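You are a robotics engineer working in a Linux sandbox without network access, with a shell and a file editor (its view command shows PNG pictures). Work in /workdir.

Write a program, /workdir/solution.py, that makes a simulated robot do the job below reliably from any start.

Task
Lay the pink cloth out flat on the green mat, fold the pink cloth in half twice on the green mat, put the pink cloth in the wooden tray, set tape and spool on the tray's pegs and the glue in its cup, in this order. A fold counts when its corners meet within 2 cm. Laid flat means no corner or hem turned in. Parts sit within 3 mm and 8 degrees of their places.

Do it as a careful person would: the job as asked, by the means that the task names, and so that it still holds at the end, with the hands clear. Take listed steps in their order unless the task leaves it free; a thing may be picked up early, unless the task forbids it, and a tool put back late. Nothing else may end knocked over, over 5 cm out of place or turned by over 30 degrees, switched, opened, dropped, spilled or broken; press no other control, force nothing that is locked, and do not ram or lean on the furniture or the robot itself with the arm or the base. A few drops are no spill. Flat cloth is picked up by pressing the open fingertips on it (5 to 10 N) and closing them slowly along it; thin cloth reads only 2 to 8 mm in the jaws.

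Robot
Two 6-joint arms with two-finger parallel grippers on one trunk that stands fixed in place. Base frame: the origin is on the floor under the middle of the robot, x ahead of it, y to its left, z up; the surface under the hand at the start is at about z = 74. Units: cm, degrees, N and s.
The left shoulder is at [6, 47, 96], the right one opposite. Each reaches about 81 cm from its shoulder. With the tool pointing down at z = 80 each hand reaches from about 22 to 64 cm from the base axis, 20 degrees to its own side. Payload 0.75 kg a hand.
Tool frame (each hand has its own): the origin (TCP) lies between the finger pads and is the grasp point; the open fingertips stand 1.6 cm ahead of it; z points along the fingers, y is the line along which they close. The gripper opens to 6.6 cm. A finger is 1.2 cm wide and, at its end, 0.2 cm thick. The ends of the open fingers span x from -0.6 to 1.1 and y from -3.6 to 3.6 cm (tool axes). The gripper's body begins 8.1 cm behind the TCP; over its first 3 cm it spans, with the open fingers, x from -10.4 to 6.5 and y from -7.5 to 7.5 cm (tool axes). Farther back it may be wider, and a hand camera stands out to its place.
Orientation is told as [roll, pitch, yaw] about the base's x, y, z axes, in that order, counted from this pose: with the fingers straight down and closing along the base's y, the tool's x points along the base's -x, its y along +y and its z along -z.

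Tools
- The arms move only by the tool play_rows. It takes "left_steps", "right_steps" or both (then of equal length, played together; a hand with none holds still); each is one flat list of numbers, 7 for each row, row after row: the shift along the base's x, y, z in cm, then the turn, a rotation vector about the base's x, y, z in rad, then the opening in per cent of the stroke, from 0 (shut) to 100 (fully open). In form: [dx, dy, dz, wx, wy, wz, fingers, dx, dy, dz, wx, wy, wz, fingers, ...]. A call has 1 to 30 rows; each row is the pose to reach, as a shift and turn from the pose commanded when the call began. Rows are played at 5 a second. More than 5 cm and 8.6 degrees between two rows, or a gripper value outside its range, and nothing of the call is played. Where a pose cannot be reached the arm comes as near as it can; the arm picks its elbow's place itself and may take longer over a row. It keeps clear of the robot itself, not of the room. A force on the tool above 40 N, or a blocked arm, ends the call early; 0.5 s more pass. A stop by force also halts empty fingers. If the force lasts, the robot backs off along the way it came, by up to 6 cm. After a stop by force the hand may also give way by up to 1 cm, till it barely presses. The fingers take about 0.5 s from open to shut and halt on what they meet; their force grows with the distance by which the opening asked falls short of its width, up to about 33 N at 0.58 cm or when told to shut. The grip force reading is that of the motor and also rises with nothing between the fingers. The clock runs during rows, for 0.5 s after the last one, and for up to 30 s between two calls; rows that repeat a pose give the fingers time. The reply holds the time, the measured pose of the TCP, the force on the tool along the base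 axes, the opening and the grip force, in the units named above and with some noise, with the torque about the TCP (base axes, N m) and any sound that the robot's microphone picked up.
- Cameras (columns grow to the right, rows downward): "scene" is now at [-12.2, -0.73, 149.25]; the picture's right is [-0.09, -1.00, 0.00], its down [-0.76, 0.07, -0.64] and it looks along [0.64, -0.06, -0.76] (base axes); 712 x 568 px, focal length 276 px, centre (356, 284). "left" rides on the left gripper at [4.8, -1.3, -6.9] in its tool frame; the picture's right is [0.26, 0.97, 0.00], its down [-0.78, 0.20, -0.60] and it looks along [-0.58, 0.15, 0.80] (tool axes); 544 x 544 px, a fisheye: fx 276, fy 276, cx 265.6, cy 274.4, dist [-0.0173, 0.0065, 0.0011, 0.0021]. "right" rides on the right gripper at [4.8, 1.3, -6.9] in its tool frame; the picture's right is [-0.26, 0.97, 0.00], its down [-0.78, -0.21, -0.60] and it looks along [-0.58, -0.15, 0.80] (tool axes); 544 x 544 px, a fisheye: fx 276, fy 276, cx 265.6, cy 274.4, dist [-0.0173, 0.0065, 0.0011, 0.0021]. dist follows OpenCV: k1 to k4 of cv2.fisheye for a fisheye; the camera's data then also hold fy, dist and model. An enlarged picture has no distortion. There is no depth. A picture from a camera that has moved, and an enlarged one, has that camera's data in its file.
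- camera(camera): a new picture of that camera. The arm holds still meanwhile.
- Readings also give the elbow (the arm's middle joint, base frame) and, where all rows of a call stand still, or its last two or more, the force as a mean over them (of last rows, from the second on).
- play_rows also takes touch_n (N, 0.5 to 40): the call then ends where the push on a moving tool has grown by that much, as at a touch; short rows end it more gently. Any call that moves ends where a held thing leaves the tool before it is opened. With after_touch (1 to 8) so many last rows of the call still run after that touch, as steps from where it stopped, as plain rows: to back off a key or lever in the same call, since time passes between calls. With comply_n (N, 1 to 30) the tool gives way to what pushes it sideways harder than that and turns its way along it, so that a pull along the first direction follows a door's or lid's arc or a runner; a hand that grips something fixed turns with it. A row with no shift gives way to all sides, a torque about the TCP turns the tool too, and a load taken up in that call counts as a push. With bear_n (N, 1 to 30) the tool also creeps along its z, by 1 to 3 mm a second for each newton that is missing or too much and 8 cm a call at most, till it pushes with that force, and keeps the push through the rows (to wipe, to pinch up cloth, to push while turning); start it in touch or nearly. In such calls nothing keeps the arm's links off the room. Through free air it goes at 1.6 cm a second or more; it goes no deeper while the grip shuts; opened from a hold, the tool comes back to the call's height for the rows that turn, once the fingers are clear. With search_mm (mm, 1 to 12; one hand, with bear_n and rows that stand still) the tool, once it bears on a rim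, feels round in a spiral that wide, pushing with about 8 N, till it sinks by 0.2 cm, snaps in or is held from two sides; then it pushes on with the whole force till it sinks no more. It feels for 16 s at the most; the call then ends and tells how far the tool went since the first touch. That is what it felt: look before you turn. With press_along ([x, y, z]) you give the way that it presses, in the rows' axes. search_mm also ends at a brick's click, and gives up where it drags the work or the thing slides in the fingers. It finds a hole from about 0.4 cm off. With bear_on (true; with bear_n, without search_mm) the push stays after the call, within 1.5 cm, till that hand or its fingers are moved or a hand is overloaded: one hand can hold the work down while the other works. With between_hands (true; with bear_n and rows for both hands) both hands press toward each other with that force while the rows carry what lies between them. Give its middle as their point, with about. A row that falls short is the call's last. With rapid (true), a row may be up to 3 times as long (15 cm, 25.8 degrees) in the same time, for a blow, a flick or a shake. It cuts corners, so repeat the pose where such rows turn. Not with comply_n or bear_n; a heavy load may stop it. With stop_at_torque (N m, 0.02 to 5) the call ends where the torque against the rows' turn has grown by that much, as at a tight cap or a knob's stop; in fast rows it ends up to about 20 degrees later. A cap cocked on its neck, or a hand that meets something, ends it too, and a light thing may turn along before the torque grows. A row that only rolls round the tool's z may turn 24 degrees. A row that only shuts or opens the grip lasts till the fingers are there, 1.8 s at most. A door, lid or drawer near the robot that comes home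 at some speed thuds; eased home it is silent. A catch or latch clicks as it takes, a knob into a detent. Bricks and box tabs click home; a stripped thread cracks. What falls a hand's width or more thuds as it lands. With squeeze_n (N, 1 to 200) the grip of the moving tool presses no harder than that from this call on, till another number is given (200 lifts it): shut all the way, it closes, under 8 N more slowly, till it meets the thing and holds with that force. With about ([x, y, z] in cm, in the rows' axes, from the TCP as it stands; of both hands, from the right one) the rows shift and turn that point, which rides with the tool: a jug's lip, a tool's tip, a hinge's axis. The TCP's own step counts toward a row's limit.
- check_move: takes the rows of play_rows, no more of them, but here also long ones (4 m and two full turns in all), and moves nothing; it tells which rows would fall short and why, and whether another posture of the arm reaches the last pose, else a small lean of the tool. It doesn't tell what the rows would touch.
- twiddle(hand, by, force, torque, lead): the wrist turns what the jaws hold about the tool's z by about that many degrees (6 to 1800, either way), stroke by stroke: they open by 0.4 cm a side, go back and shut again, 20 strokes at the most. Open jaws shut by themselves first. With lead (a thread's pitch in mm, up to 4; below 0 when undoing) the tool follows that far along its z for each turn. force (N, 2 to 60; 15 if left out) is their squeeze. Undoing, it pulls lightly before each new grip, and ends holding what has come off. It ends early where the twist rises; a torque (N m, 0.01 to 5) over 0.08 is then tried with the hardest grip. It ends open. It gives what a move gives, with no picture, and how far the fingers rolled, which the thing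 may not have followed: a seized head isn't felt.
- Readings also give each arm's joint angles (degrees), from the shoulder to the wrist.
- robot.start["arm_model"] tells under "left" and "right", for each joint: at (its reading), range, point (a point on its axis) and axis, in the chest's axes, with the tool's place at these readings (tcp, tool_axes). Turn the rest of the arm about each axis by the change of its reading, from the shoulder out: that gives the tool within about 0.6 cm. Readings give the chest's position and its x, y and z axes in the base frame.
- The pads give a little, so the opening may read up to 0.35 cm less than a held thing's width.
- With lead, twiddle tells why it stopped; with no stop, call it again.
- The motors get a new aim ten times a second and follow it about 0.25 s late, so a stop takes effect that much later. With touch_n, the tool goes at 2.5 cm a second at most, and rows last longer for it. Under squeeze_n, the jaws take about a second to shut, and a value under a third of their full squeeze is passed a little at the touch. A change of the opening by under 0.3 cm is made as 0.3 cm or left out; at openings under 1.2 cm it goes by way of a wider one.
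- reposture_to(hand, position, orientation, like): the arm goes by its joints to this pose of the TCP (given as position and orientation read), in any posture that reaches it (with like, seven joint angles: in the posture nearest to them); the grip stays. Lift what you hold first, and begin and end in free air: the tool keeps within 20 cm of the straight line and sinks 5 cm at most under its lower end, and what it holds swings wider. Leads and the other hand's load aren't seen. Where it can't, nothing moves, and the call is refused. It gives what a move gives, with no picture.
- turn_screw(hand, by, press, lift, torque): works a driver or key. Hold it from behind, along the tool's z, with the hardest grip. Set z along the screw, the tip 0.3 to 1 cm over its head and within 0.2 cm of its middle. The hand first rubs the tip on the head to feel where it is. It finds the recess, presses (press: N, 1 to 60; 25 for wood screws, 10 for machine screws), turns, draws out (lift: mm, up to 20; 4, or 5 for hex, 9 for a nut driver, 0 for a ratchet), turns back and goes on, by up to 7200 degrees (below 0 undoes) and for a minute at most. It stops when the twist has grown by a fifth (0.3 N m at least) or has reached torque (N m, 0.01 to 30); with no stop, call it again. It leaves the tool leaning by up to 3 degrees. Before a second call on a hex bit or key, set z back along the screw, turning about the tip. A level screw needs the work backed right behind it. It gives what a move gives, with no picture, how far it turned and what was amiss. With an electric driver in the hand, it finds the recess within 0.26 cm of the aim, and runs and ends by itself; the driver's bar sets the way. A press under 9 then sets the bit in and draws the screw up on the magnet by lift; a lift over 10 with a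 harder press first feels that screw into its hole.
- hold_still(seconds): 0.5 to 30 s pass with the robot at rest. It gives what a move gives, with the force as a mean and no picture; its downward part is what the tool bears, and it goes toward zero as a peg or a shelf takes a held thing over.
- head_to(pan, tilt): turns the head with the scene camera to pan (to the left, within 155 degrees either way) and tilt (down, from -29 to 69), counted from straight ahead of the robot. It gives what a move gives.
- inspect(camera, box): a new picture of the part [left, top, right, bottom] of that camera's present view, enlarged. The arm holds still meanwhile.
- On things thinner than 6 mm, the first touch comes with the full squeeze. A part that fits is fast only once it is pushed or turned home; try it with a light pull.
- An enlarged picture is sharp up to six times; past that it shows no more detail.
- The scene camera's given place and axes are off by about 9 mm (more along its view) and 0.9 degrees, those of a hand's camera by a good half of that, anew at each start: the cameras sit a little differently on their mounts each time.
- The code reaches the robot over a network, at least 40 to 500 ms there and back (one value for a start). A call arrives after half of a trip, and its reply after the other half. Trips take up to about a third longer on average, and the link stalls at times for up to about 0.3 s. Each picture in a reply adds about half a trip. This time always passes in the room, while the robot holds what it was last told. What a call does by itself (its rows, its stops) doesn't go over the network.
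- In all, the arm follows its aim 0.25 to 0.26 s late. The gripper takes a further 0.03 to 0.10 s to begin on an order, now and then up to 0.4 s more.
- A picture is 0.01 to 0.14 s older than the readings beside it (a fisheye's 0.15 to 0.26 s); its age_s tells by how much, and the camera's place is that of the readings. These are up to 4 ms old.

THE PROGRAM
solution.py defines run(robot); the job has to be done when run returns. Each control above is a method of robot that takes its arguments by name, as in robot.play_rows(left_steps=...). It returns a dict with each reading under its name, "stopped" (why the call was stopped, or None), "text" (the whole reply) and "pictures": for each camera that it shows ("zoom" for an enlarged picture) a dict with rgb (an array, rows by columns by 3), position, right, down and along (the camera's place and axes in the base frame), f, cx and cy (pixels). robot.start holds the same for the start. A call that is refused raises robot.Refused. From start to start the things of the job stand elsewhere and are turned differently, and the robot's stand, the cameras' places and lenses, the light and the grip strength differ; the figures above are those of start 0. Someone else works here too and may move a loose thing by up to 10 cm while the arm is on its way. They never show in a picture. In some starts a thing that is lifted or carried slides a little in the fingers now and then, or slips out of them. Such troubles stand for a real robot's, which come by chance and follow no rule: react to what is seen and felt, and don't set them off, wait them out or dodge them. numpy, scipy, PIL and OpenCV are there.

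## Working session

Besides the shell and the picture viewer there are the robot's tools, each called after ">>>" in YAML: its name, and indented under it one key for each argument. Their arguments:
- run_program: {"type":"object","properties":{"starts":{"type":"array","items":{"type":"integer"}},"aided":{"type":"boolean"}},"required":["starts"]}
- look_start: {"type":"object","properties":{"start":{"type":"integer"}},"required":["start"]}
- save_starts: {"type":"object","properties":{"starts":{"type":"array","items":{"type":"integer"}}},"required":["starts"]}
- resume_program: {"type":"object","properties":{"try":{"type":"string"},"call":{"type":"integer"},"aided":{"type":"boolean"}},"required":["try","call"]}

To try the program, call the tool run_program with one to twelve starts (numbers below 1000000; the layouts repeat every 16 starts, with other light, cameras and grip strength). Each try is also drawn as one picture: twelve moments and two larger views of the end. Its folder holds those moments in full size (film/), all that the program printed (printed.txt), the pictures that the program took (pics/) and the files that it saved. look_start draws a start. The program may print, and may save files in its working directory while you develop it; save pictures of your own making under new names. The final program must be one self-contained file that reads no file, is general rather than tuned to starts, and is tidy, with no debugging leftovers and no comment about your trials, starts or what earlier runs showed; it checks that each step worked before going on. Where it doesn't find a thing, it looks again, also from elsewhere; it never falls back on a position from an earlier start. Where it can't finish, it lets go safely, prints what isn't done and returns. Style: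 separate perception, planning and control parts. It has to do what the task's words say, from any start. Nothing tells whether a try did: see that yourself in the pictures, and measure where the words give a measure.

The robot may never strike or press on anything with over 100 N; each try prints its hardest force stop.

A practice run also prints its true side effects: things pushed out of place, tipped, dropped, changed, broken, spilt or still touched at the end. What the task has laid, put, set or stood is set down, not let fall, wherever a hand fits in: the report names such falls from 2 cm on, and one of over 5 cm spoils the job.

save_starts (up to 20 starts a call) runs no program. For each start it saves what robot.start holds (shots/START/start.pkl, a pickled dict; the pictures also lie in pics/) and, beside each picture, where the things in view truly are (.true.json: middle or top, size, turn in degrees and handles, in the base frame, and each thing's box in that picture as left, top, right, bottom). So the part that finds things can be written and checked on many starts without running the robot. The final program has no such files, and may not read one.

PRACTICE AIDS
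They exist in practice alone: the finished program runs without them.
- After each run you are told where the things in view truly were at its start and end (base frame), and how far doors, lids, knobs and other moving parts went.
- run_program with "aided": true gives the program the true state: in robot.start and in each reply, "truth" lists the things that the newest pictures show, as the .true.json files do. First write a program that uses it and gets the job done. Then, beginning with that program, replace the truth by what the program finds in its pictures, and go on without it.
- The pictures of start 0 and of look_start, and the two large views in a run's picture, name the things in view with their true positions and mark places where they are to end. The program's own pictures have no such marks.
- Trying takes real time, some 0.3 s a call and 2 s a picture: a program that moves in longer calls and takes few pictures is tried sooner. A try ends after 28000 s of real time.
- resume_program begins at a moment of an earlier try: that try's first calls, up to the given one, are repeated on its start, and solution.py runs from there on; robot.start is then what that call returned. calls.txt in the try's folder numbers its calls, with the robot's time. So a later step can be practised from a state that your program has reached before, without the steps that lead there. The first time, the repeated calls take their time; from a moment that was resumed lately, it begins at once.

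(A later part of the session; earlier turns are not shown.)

View /tmp/m.png

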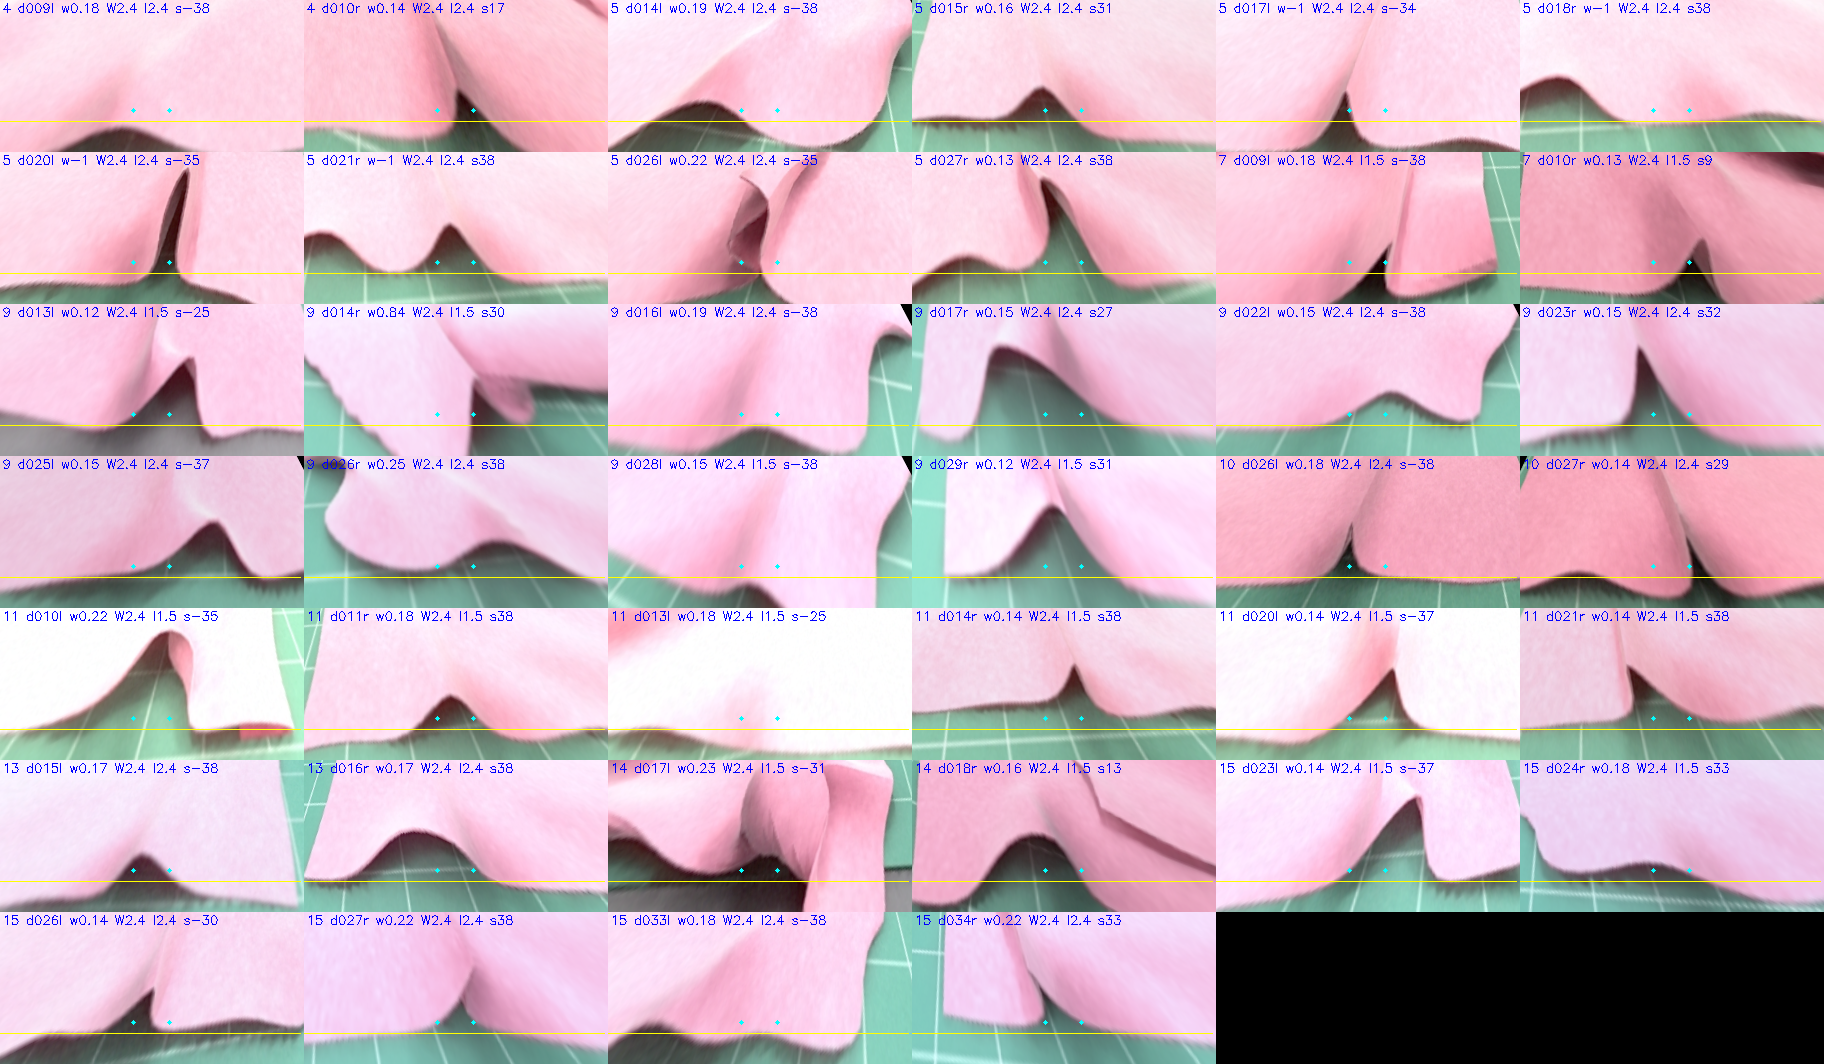

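```bash
cd /workdir; wc -l src/*.py; cat src/10_base.py src/20_cloth_vision.py
```

```text
   298 src/10_base.py
   181 src/20_cloth_vision.py
   174 src/30_part_vision.py
   178 src/40_arm.py
   244 src/50_plan.py
    59 src/55_part_plan.py
   308 src/60_control.py
   324 src/70_spread.py
   190 src/75_fold.py
   125 src/90_parts.py
    33 src/95_job.py
  2114 total
"""Spread, fold and stow a cloth, then set tape, spool and glue on the tray's fittings.

Parts: geometry, perception, arm model, planning, control, and the steps of the job.
Units are cm, degrees and N in the base frame; joint angles are in radians.
"""
import copy
import itertools
import math
from typing import NamedTuple

import cv2
import numpy as np
from scipy.optimize import least_squares
from scipy.spatial.transform import Rotation

SIDES = ("left", "right")
OTHER = {"left": "right", "right": "left"}
SIGN = {"left": 1.0, "right": -1.0}
UP = np.array([0.0, 0.0, 1.0])
DOWNWARD = [0, 0, -1]

TABLE_Z = 74.0
MAT_Z = 74.2
MAT_HALF = 23.0                  # the mat's lines are 2 cm apart and end 2 cm inside its edge
CLOTH = 35.0                     # the side of the square cloth
STROKE = 6.6
TIP_AHEAD = 1.6                  # from the TCP to the fingertips
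TIP_CORNER_X = 0.93              # tool x of the fingertip corner that the hand camera sees
TIPS = np.array([0.35, 0.0, TIP_AHEAD])
TOOL_DOWN = np.diag([-1.0, 1.0, -1.0])


class Trouble(Exception):
    """A step did not go as planned and has to be looked at again."""


class Spoilt(Exception):
    """The cloth has lost its shape or place and has to be spread out afresh."""


# ======================================================================== geometry

def norm(v):
    return float(np.linalg.norm(v))


def unit(v):
    return np.asarray(v, float) / max(norm(v), 1e-9)


def wrap(angle, period=360.0):
    return (angle + period / 2) % period - period / 2


def bearing(v):
    return math.degrees(math.atan2(v[1], v[0]))


def toward(angle):
    return np.array([math.cos(math.radians(angle)), math.sin(math.radians(angle))])


def cross2(a, b):
    return a[..., 0] * b[..., 1] - a[..., 1] * b[..., 0]


def at(xy, z):
    return np.array([xy[0], xy[1], z], float)


def turn(axes, angles):
    return Rotation.from_euler(axes, angles, degrees=True).as_matrix()


def turn_by(vector):
    return Rotation.from_rotvec(vector).as_matrix()


def turn_vector(matrix):
    return Rotation.from_matrix(matrix).as_rotvec()


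class Frame(NamedTuple):
    """A place and heading on the table."""
    origin: np.ndarray
    yaw: float

    def to_base(self, local):
        return np.asarray(local, float) @ turn("z", self.yaw)[:2, :2].T + self.origin

    def to_local(self, xy):
        return (np.asarray(xy, float)[..., :2] - self.origin) @ turn("z", self.yaw)[:2, :2]


class View:
    """A picture with its camera's lens and pose."""

    def __init__(self, picture):
        self.rgb = np.ascontiguousarray(picture["rgb"])
        self.p = np.array(picture["position"], float)
        axes = np.array([picture["right"], picture["down"], picture["along"]], float).T
        self.R = Rotation.from_matrix(axes).as_matrix()
        self.f = float(picture["f"])
        self.centre = np.array([picture["cx"], picture["cy"]], float) - 0.5
        fisheye = picture.get("model") == "fisheye"
        self.lens = [*np.asarray(picture["dist"], float)[::-1], 1.0] if fisheye else None

    def posed(self, p, R):
        view = copy.copy(self)
        view.p, view.R = p, R
        return view

    def rays(self, pixels):
        m = (np.asarray(pixels, float) - self.centre) / self.f
        radius = np.maximum(np.linalg.norm(m, axis=-1, keepdims=True), 1e-9)
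        angle = np.arctan(radius)
        if self.lens is not None:
            for _ in range(8):
                angle = radius / np.polyval(self.lens, angle * angle)
        return np.concatenate([m / radius * np.sin(angle), np.cos(angle)], -1) @ self.R.T

    def on_level(self, pixels, z):
        rays = self.rays(pixels)
        return (self.p + rays * ((z - self.p[2]) / np.minimum(rays[..., 2:], -1e-3)))[..., :2]

    def pixels(self, points):
        q = (np.asarray(points, float) - self.p) @ self.R
        if self.lens is None:
            return q[..., :2] / np.maximum(q[..., 2:], 1e-3) * self.f + self.centre
        radius = np.maximum(np.linalg.norm(q[..., :2], axis=-1, keepdims=True), 1e-9)
        angle = np.arctan2(radius, q[..., 2:])
        return q[..., :2] / radius * angle * np.polyval(self.lens, angle * angle) * self.f + self.centre

    def shows(self, points):
        """Which points lie within the picture, and within a fisheye's circle."""
        pixels = self.pixels(points)
        inside = np.all((pixels > 4) & (pixels < np.array(self.rgb.shape[1::-1]) - 5), -1)
        return inside & (self.lens is None or np.linalg.norm(pixels - self.centre, axis=-1) < 1.05 * self.f)

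    def sample(self, image, points):
        uv = self.pixels(points).astype(np.float32)
        return cv2.remap(image, uv[..., 0], uv[..., 1], cv2.INTER_LINEAR)


class TopView:
    """A square of one level, redrawn from above: far is up and left is left."""

    def __init__(self, view, centre, half, z, cell=0.1):
        self.corner, self.cell = np.asarray(centre[:2], float) + half, cell
        steps = np.arange(int(2 * half / cell)) * cell
        x, y = np.meshgrid(self.corner[0] - steps, self.corner[1] - steps, indexing="ij")
        self.points = np.stack([x, y, np.full_like(x, z)], -1)
        self.rgb = view.sample(view.rgb, self.points)

    def to_base(self, pixels):
        return self.corner - np.asarray(pixels, float)[..., ::-1] * self.cell

    def to_pixels(self, xy):
        return ((self.corner - np.asarray(xy, float)[..., :2]) / self.cell)[..., ::-1]


# ======================================================================== perception: mat and fingers

def colour_mask(rgb, hues, saturation, value, blur=1.0):
    """Pixels with a hue (0 to 180, may wrap round) in this range and enough colour and light."""
    h, s, v = cv2.split(cv2.cvtColor(cv2.GaussianBlur(rgb, (0, 0), blur), cv2.COLOR_RGB2HSV))
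    within = (h.astype(int) - hues[0]) % 180 <= (hues[1] - hues[0]) % 180
    return (within & (s >= saturation) & (v >= value)).astype(np.uint8)


def disc(size):
    return cv2.getStructuringElement(cv2.MORPH_ELLIPSE, (size, size))


def largest_contour(mask):
    contours, _ = cv2.findContours(mask, cv2.RETR_EXTERNAL, cv2.CHAIN_APPROX_NONE)
    return max(contours, key=cv2.contourArea) if contours else None


def mat_mask(rgb):
    return cv2.morphologyEx(colour_mask(rgb, (66, 95), 45, 35, 1.5), cv2.MORPH_CLOSE, disc(5))


def line_points(rgb):
    """Points on the mat's bright lines, with the lines' directions, in pixels."""
    light = np.log(cv2.GaussianBlur(rgb[..., :2].astype(np.float32).sum(2), (0, 0), 1.3) + 8)
    gx, gy = (cv2.Sobel(light, cv2.CV_32F, *order) / 8 for order in ((1, 0), (0, 1)))
    xx, xy, yy = (cv2.Sobel(light, cv2.CV_32F, *order) / 4 for order in ((2, 0), (1, 1), (0, 2)))
    spread = np.hypot((xx - yy) / 2, xy)
    across, along = (xx + yy) / 2 - spread, (xx + yy) / 2 + spread
    angle = 0.5 * np.arctan2(-2 * xy, yy - xx)
    offset = -(gx * np.cos(angle) + gy * np.sin(angle)) / np.minimum(across, -1e-6)
    crest = (across < -0.008) & (np.abs(along) < -0.25 * across) & (np.abs(offset) < 0.55)
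    v, u = np.nonzero(crest & (cv2.erode(mat_mask(rgb), disc(11)) > 0))
    keep = slice(None, None, max(1, len(u) // 2000))
    v, u = v[keep], u[keep]
    normal = np.c_[np.cos(angle[v, u]), np.sin(angle[v, u])]
    return np.c_[u, v] + normal * offset[v, u][:, None], normal[:, ::-1] * [1, -1]


def fit_grid(view, yaw, rough):
    """Camera pose from the mat's lines.

    Returns the camera's axes in the mat's frame, its place over the mat's middle modulo the
    2 cm pitch, and its height; None if too few lines fit. With rough, the given axes may be
    several degrees off.
    """
    pixels, tangents = line_points(view.rgb)
    to_mat = turn("z", -yaw)
    rays = view.rays(pixels) @ to_mat.T
    planes = np.cross(rays, view.rays(pixels + tangents) @ to_mat.T)
    steep = rays[:, 2] < -0.4
    rays, planes = rays[steep], planes[steep] / np.linalg.norm(planes[steep], axis=1, keepdims=True)
    if len(rays) < 150:
        return None

    def slant(w):
        turned = planes @ turn_by(w).T
        return turned[:, :2][np.arange(len(turned)), np.abs(turned[:, :2]).argmin(1)]

    w = np.zeros(3)
    for scale in (0.1, 0.03) if rough else ():
        w = least_squares(lambda w: np.r_[slant(w), 0.3 * w], w, loss="cauchy", f_scale=scale).x
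    straight = np.abs(slant(w)) < 0.12
    axis = np.abs((planes @ turn_by(w).T)[straight, :2]).argmax(1)
    rays = rays[straight]
    if min(axis.sum(), (1 - axis).sum()) < 50:
        return None
    weight = rays[:, 2] ** 2

    def slopes(w):
        turned = rays @ turn_by(w).T
        return turned[np.arange(len(rays)), axis] / -turned[:, 2]

    def misses(x):
        return wrap(x[5] * slopes(x[:3]) + x[3:5][axis] + 1.0, 2.0) * weight

    height = view.p[2] - MAT_Z
    heights = height + np.arange(-1.0, 1.0, 0.015) * (2.5 + 0.03 * height)
    waves = np.exp(1j * np.pi * heights[:, None] * slopes(w)) * weight
    sums = np.stack([waves[:, axis == k].sum(1) for k in (0, 1)], 1)
    best = np.abs(sums).sum(1).argmax()
    x = np.r_[w, 1.0 - np.angle(sums[best]) / np.pi, heights[best]]
    for scale in (0.2, 0.05):
        x = least_squares(misses, x, loss="cauchy", f_scale=scale).x
    if np.mean(np.abs(misses(x)) / weight < 0.15) < 0.8:
        return None
    return turn_by(x[:3]) @ to_mat @ view.R, x[3:5], x[5]


def find_mat(view):
    """The mat's frame, from its far and side edges: the robot may hide the near one."""
    top = TopView(view, (50.0, 0.0), 60.0, MAT_Z, 0.15)
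    contour = largest_contour(cv2.morphologyEx(mat_mask(top.rgb), cv2.MORPH_OPEN, disc(15)))
    if contour is None or cv2.contourArea(contour) * top.cell ** 2 < 1.5 * MAT_HALF ** 2:
        return None
    edge = top.to_base(contour[:, 0]).astype(np.float32)
    box = cv2.boxPoints(cv2.minAreaRect(edge))
    axes = Frame(np.zeros(2), wrap(bearing(box[1] - box[0]), 90.0))
    local = axes.to_local(edge)
    middle = [local[:, 0].max() - MAT_HALF, (local[:, 1].max() + local[:, 1].min()) / 2]
    return Frame(axes.to_base(middle), axes.yaw)


def locate_on_mat(view, mat):
    """The view with the camera pose that the mat's lines and edges give, or None."""
    fit = fit_grid(view, mat.yaw, rough=True)
    if fit is None:
        return None
    R, phase, height = fit
    guess = mat.to_local(view.p)
    guess = guess + wrap(phase - guess, 2.0)
    pixels = np.mgrid[4:view.rgb.shape[1]:4, 4:view.rgb.shape[0]:4].reshape(2, -1).T
    green = mat_mask(view.rgb)[pixels[:, 1], pixels[:, 0]] > 0
    lit = green | (view.rgb[pixels[:, 1], pixels[:, 0]].max(1) > 45)
    ground = view.posed(at(guess, height), R).on_level(pixels[lit], 0.0)
    shifts = np.array(list(itertools.product((-4.0, -2.0, 0.0, 2.0, 4.0), repeat=2)))
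    wrong = [np.sum((np.abs(ground + s).max(1) < MAT_HALF) != green[lit]) + 3 * s @ s for s in shifts]
    place = mat.to_base(guess + shifts[np.argmin(wrong)])
    return view.posed(at(place, MAT_Z + height), turn("z", mat.yaw) @ R)


def find_fingertips(view):
    """Pixels of the two open fingertips' corners; the view is posed in the tool frame."""
    light = np.log(cv2.GaussianBlur(view.rgb[..., 1], (0, 0), 0.8).astype(np.float32) + 12)
    light = np.clip((light - 2.4) * 80, 0, 255).astype(np.uint8)
    tips = []
    for sign in (-1, 1):
        corner = np.array([TIP_CORNER_X, sign * STROKE / 2, TIP_AHEAD])
        start = view.pixels(corner).round().astype(int) - 55
        window = light[start[1]:start[1] + 110, start[0]:start[0] + 110]
        _, dark = cv2.threshold(window, 0, 1, cv2.THRESH_BINARY_INV + cv2.THRESH_OTSU)
        edge = largest_contour(dark)[:, 0] + start
        outward = unit(view.pixels(corner + [0.1, -0.05 * sign, 0.05]) - view.pixels(corner))
        reach = edge @ outward
        tips.append(edge[reach > reach.max() - 1.0].mean(0) + 1.5 * outward)
    return np.array(tips)


# ======================================================================== perception: cloth

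CLOTH_Z = MAT_Z + 0.3


class Corner(NamedTuple):
    xy: np.ndarray
    inward: np.ndarray
    angle: float
    cut: float = 0.0             # how far beyond the outline it lies, where its tip is turned under


def cloth_mask(rgb):
    return cv2.morphologyEx(colour_mask(rgb, (156, 3), 45, 70), cv2.MORPH_OPEN, disc(3))


def wrinkle_map(top):
    """From 0 where the cloth's shade is even to 1 at wrinkles and at the edges of layers; NaN off the cloth."""
    inside = cv2.erode(cloth_mask(top.rgb), disc(7)).astype(np.float32)
    shade = np.log(top.rgb[..., 1:].mean(2, dtype=np.float32) + 10.0)
    shade = cv2.GaussianBlur(shade * inside, (0, 0), 2.0) / np.maximum(cv2.GaussianBlur(inside, (0, 0), 2.0), 1e-3)
    return np.where(inside > 0, np.clip((np.hypot(*np.gradient(shade, top.cell)) - 0.05) / 0.12, 0.0, 1.0), np.nan)


class Outline:
    """The cloth's silhouette on the table, as evenly spaced points, counter-clockwise."""
    PITCH = 0.2

    def __init__(self, points, top):
        self.top, self.wrinkles = top, None
        if cv2.contourArea(points.astype(np.float32), oriented=True) < 0:
            points = points[::-1]
        loop = np.vstack([points, points[:1]])
        run = np.r_[0.0, np.cumsum(np.linalg.norm(np.diff(loop, axis=0), axis=1))]
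        steps = np.arange(0.0, run[-1], self.PITCH)
        self.points = np.c_[np.interp(steps, run, loop[:, 0]), np.interp(steps, run, loop[:, 1])]
        self.area = cv2.contourArea(self.points.astype(np.float32))
        self.middle = cv2.minAreaRect(self.points.astype(np.float32))[0] * np.ones(2)

    def depth(self, xy):
        """How far inside the outline a point lies; below zero outside."""
        return cv2.pointPolygonTest(self.points.astype(np.float32), (float(xy[0]), float(xy[1])), True)

    def roughness(self, points, margin):
        """The share of wrinkled cloth between these points and within a margin round them."""
        if self.wrinkles is None:
            self.wrinkles = wrinkle_map(self.top)
        ring = np.array([margin * toward(angle) for angle in range(0, 360, 45)])
        hull = cv2.convexHull(self.top.to_pixels(np.vstack([point + ring for point in points])).astype(np.int32))
        values = self.wrinkles[cv2.fillConvexPoly(np.zeros(self.wrinkles.shape, np.uint8), hull, 1) > 0]
        return float(np.nanmean(values)) if np.isfinite(values).any() else 1.0

    def legs(self, length):
        k = int(length / self.PITCH)
        return np.roll(self.points, -k, 0) - self.points, np.roll(self.points, k, 0) - self.points

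    def angles(self, length):
        ahead, behind = self.legs(length)
        return np.degrees(np.arctan2(cross2(ahead, behind), (ahead * behind).sum(1))) % 360.0

    def corner_at(self, index):
        ahead = self.legs(3.5)[0][index]
        angle = self.angles(3.5)[index]
        return Corner(self.points[index], toward(bearing(ahead) + angle / 2), angle)

    def corners(self, widest=135.0):
        angles = (self.angles(1.2) + self.angles(2.6)) / 2
        least = np.min([np.roll(angles, k) for k in range(-10, 11)], 0)
        return [self.corner_at(i) for i in np.nonzero((angles == least) & (angles < widest))[0]]

    def blunt_corners(self):
        """Corners whose tip is missing; each is put where its two long edges would meet."""
        polygon = cv2.approxPolyDP(cv2.convexHull(self.points.astype(np.float32)), 0.8, True)[:, 0].astype(float)
        edges = [(a, b) for a, b in zip(polygon, np.roll(polygon, -1, 0)) if norm(b - a) > 11.0]
        corners = []
        for (before, end), (start, after) in zip(edges, edges[1:] + edges[:1]):
            ahead, behind = unit(after - start), unit(before - end)
            xy = crossing((start, ahead), (end, behind), end)
            if 1.0 < -self.depth(xy) < 5.5 and cross2(ahead, behind) > 0.85:
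                corners.append(Corner(xy, unit(ahead + behind), math.degrees(math.acos(ahead @ behind)), -self.depth(xy)))
        return corners

    def farthest(self, score):
        """The corner at the point with the highest score."""
        return self.corner_at(int(np.argmax(score(self.points))))

    def overhang(self, xy, back, outward):
        """How far a held corner stands out from the fingertips at this point, backward and outward; None if unseen."""
        behind, beside = ((self.points - xy) @ np.array([back, outward]).T).T
        hem = (behind > 0.0) & (behind < 7.0) & (np.abs(beside + 0.2) < 0.7)
        corner = (behind > 0.0) & (behind < 7.0) & (np.abs(beside) < 4.5)
        return np.array([behind[hem].max(), beside[corner].max()]) if hem.any() else None

    def is_packet(self):
        """Whether it has about the area and the size of the cloth folded twice."""
        radius = cv2.minEnclosingCircle(self.points.astype(np.float32))[1]
        return 0.18 < self.area / CLOTH ** 2 < 0.29 and radius < 0.4 * CLOTH

    def holds(self, other, margin):
        """Whether nearly all of another outline lies within this one, but for a margin."""
        return np.mean([self.depth(point) < -margin for point in other.points[::5]]) < 0.15


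def find_cloth(view, centre, half, z=CLOTH_Z):
    top = TopView(view, centre, half, z)
    contour = largest_contour(cloth_mask(top.rgb))
    if contour is None or cv2.contourArea(contour) * top.cell ** 2 < 40.0:
        return None
    return Outline(top.to_base(cv2.approxPolyDP(contour, 1.0, True)[:, 0]), top)


class Hem(NamedTuple):
    """Two corners that look like the ends of one hem; the cloth lies to the left of the way between them."""
    first: Corner
    second: Corner
    doubt: float


def find_hems(outline):
    hems = []
    for first, second in itertools.permutations(outline.corners() + outline.blunt_corners(), 2):
        chord = second.xy - first.xy
        outside = cross2(outline.points - first.xy, unit(chord)).max()
        slants = (wrap(bearing(first.inward) - bearing(chord) - 45.0),
                  wrap(bearing(second.inward) - bearing(chord) - 135.0))
        inside = -outline.depth(first.xy + chord / 2)
        if CLOTH - 11.0 < norm(chord) < CLOTH + 2.5 and max(outside, inside) < 4.5 and max(np.abs(slants)) < 45.0:
            doubt = (abs(norm(chord) - CLOTH) + outside + max(inside, 0.0) + sum(np.abs(slants)) / 15.0
                     + sum(abs(corner.angle - 90.0) / 15.0 + 0.8 * corner.cut for corner in (first, second)))
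            hems.append(Hem(first, second, doubt))
    return sorted(hems, key=lambda hem: hem.doubt)


def hem_line(hem):
    """A point on a hem near its start, and the hem's direction; the corners themselves may be curled."""
    n = len(hem)
    if n < 40:
        return None
    return np.median(hem[12:min(45, n // 2)], 0), unit(hem[-n // 4:-n // 10].mean(0) - hem[n // 10:n // 4].mean(0))


def crossing(first, second, default):
    if first is None or second is None or abs(cross2(first[1], second[1])) < 0.5:
        return default
    return first[0] + first[1] * cross2(second[0] - first[0], second[1]) / cross2(first[1], second[1])


class Sheet:
    """An outline taken as a rectangle: its corners are far left, near left, near right and far right."""
    DIAGONALS = np.array([[1, 1], [-1, 1], [-1, -1], [1, -1]])

    def __init__(self, outline, frame):
        self.outline = outline
        local = frame.to_local(outline.points)
        ends = np.array([np.argmax(local @ way) for way in self.DIAGONALS])
        hems = np.split(np.roll(outline.points, -ends[0], 0), (ends[1:] - ends[0]) % len(local))
        self.corners = np.array([crossing(hem_line(hems[k - 1][::-1]), hem_line(hems[k]), outline.points[ends[k]])
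                                 for k in range(4)])
        chords = np.roll(self.corners, -1, 0) - self.corners
        self.middles = self.corners + chords / 2                  # left, near, right, far
        self.inwards = np.array([toward(bearing(chord) + 90.0) for chord in chords])
        self.sides = np.linalg.norm(chords, axis=1)
        self.diagonals = np.linalg.norm(self.corners[:2] - self.corners[2:], axis=1)
        self.chamfers = np.array([-outline.depth(corner) for corner in self.corners])
        self.dents = np.array([((hem[15:-15] - middle) @ inward).max(initial=0.0)
                               for hem, middle, inward in zip(hems, self.middles, self.inwards)])
        self.extent = np.abs(local).max()
        self.cover = outline.area / CLOTH ** 2

    def flaw_as_open(self):
        """The worst departure from an open, flat cloth; up to 1 is good."""
        return max((1.0 - self.cover) / 0.05, (CLOTH - self.sides.min()) / 1.3, self.dents.max() / 1.3,
                   (CLOTH * math.sqrt(2) - self.diagonals.min()) / 1.8, self.chamfers.max() / 1.4)

    def flaw_as_folded(self, folds):
        """The worst departure from a cloth folded this often; a layer that misses its mate makes a side longer."""
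        long = (self.sides > self.sides.mean()) & (folds == 1)
        excess = self.sides - np.where(long, CLOTH + 0.1, CLOTH / 2 - 0.4)
        return max(excess.max() / 1.0, -excess.min() / 1.8, abs(self.diagonals[0] - self.diagonals[1]) / 2.5,
                   self.dents.max() / 1.5, self.chamfers.max() / 1.8, abs(self.cover * 2 ** folds - 1.0) / 0.09)
```

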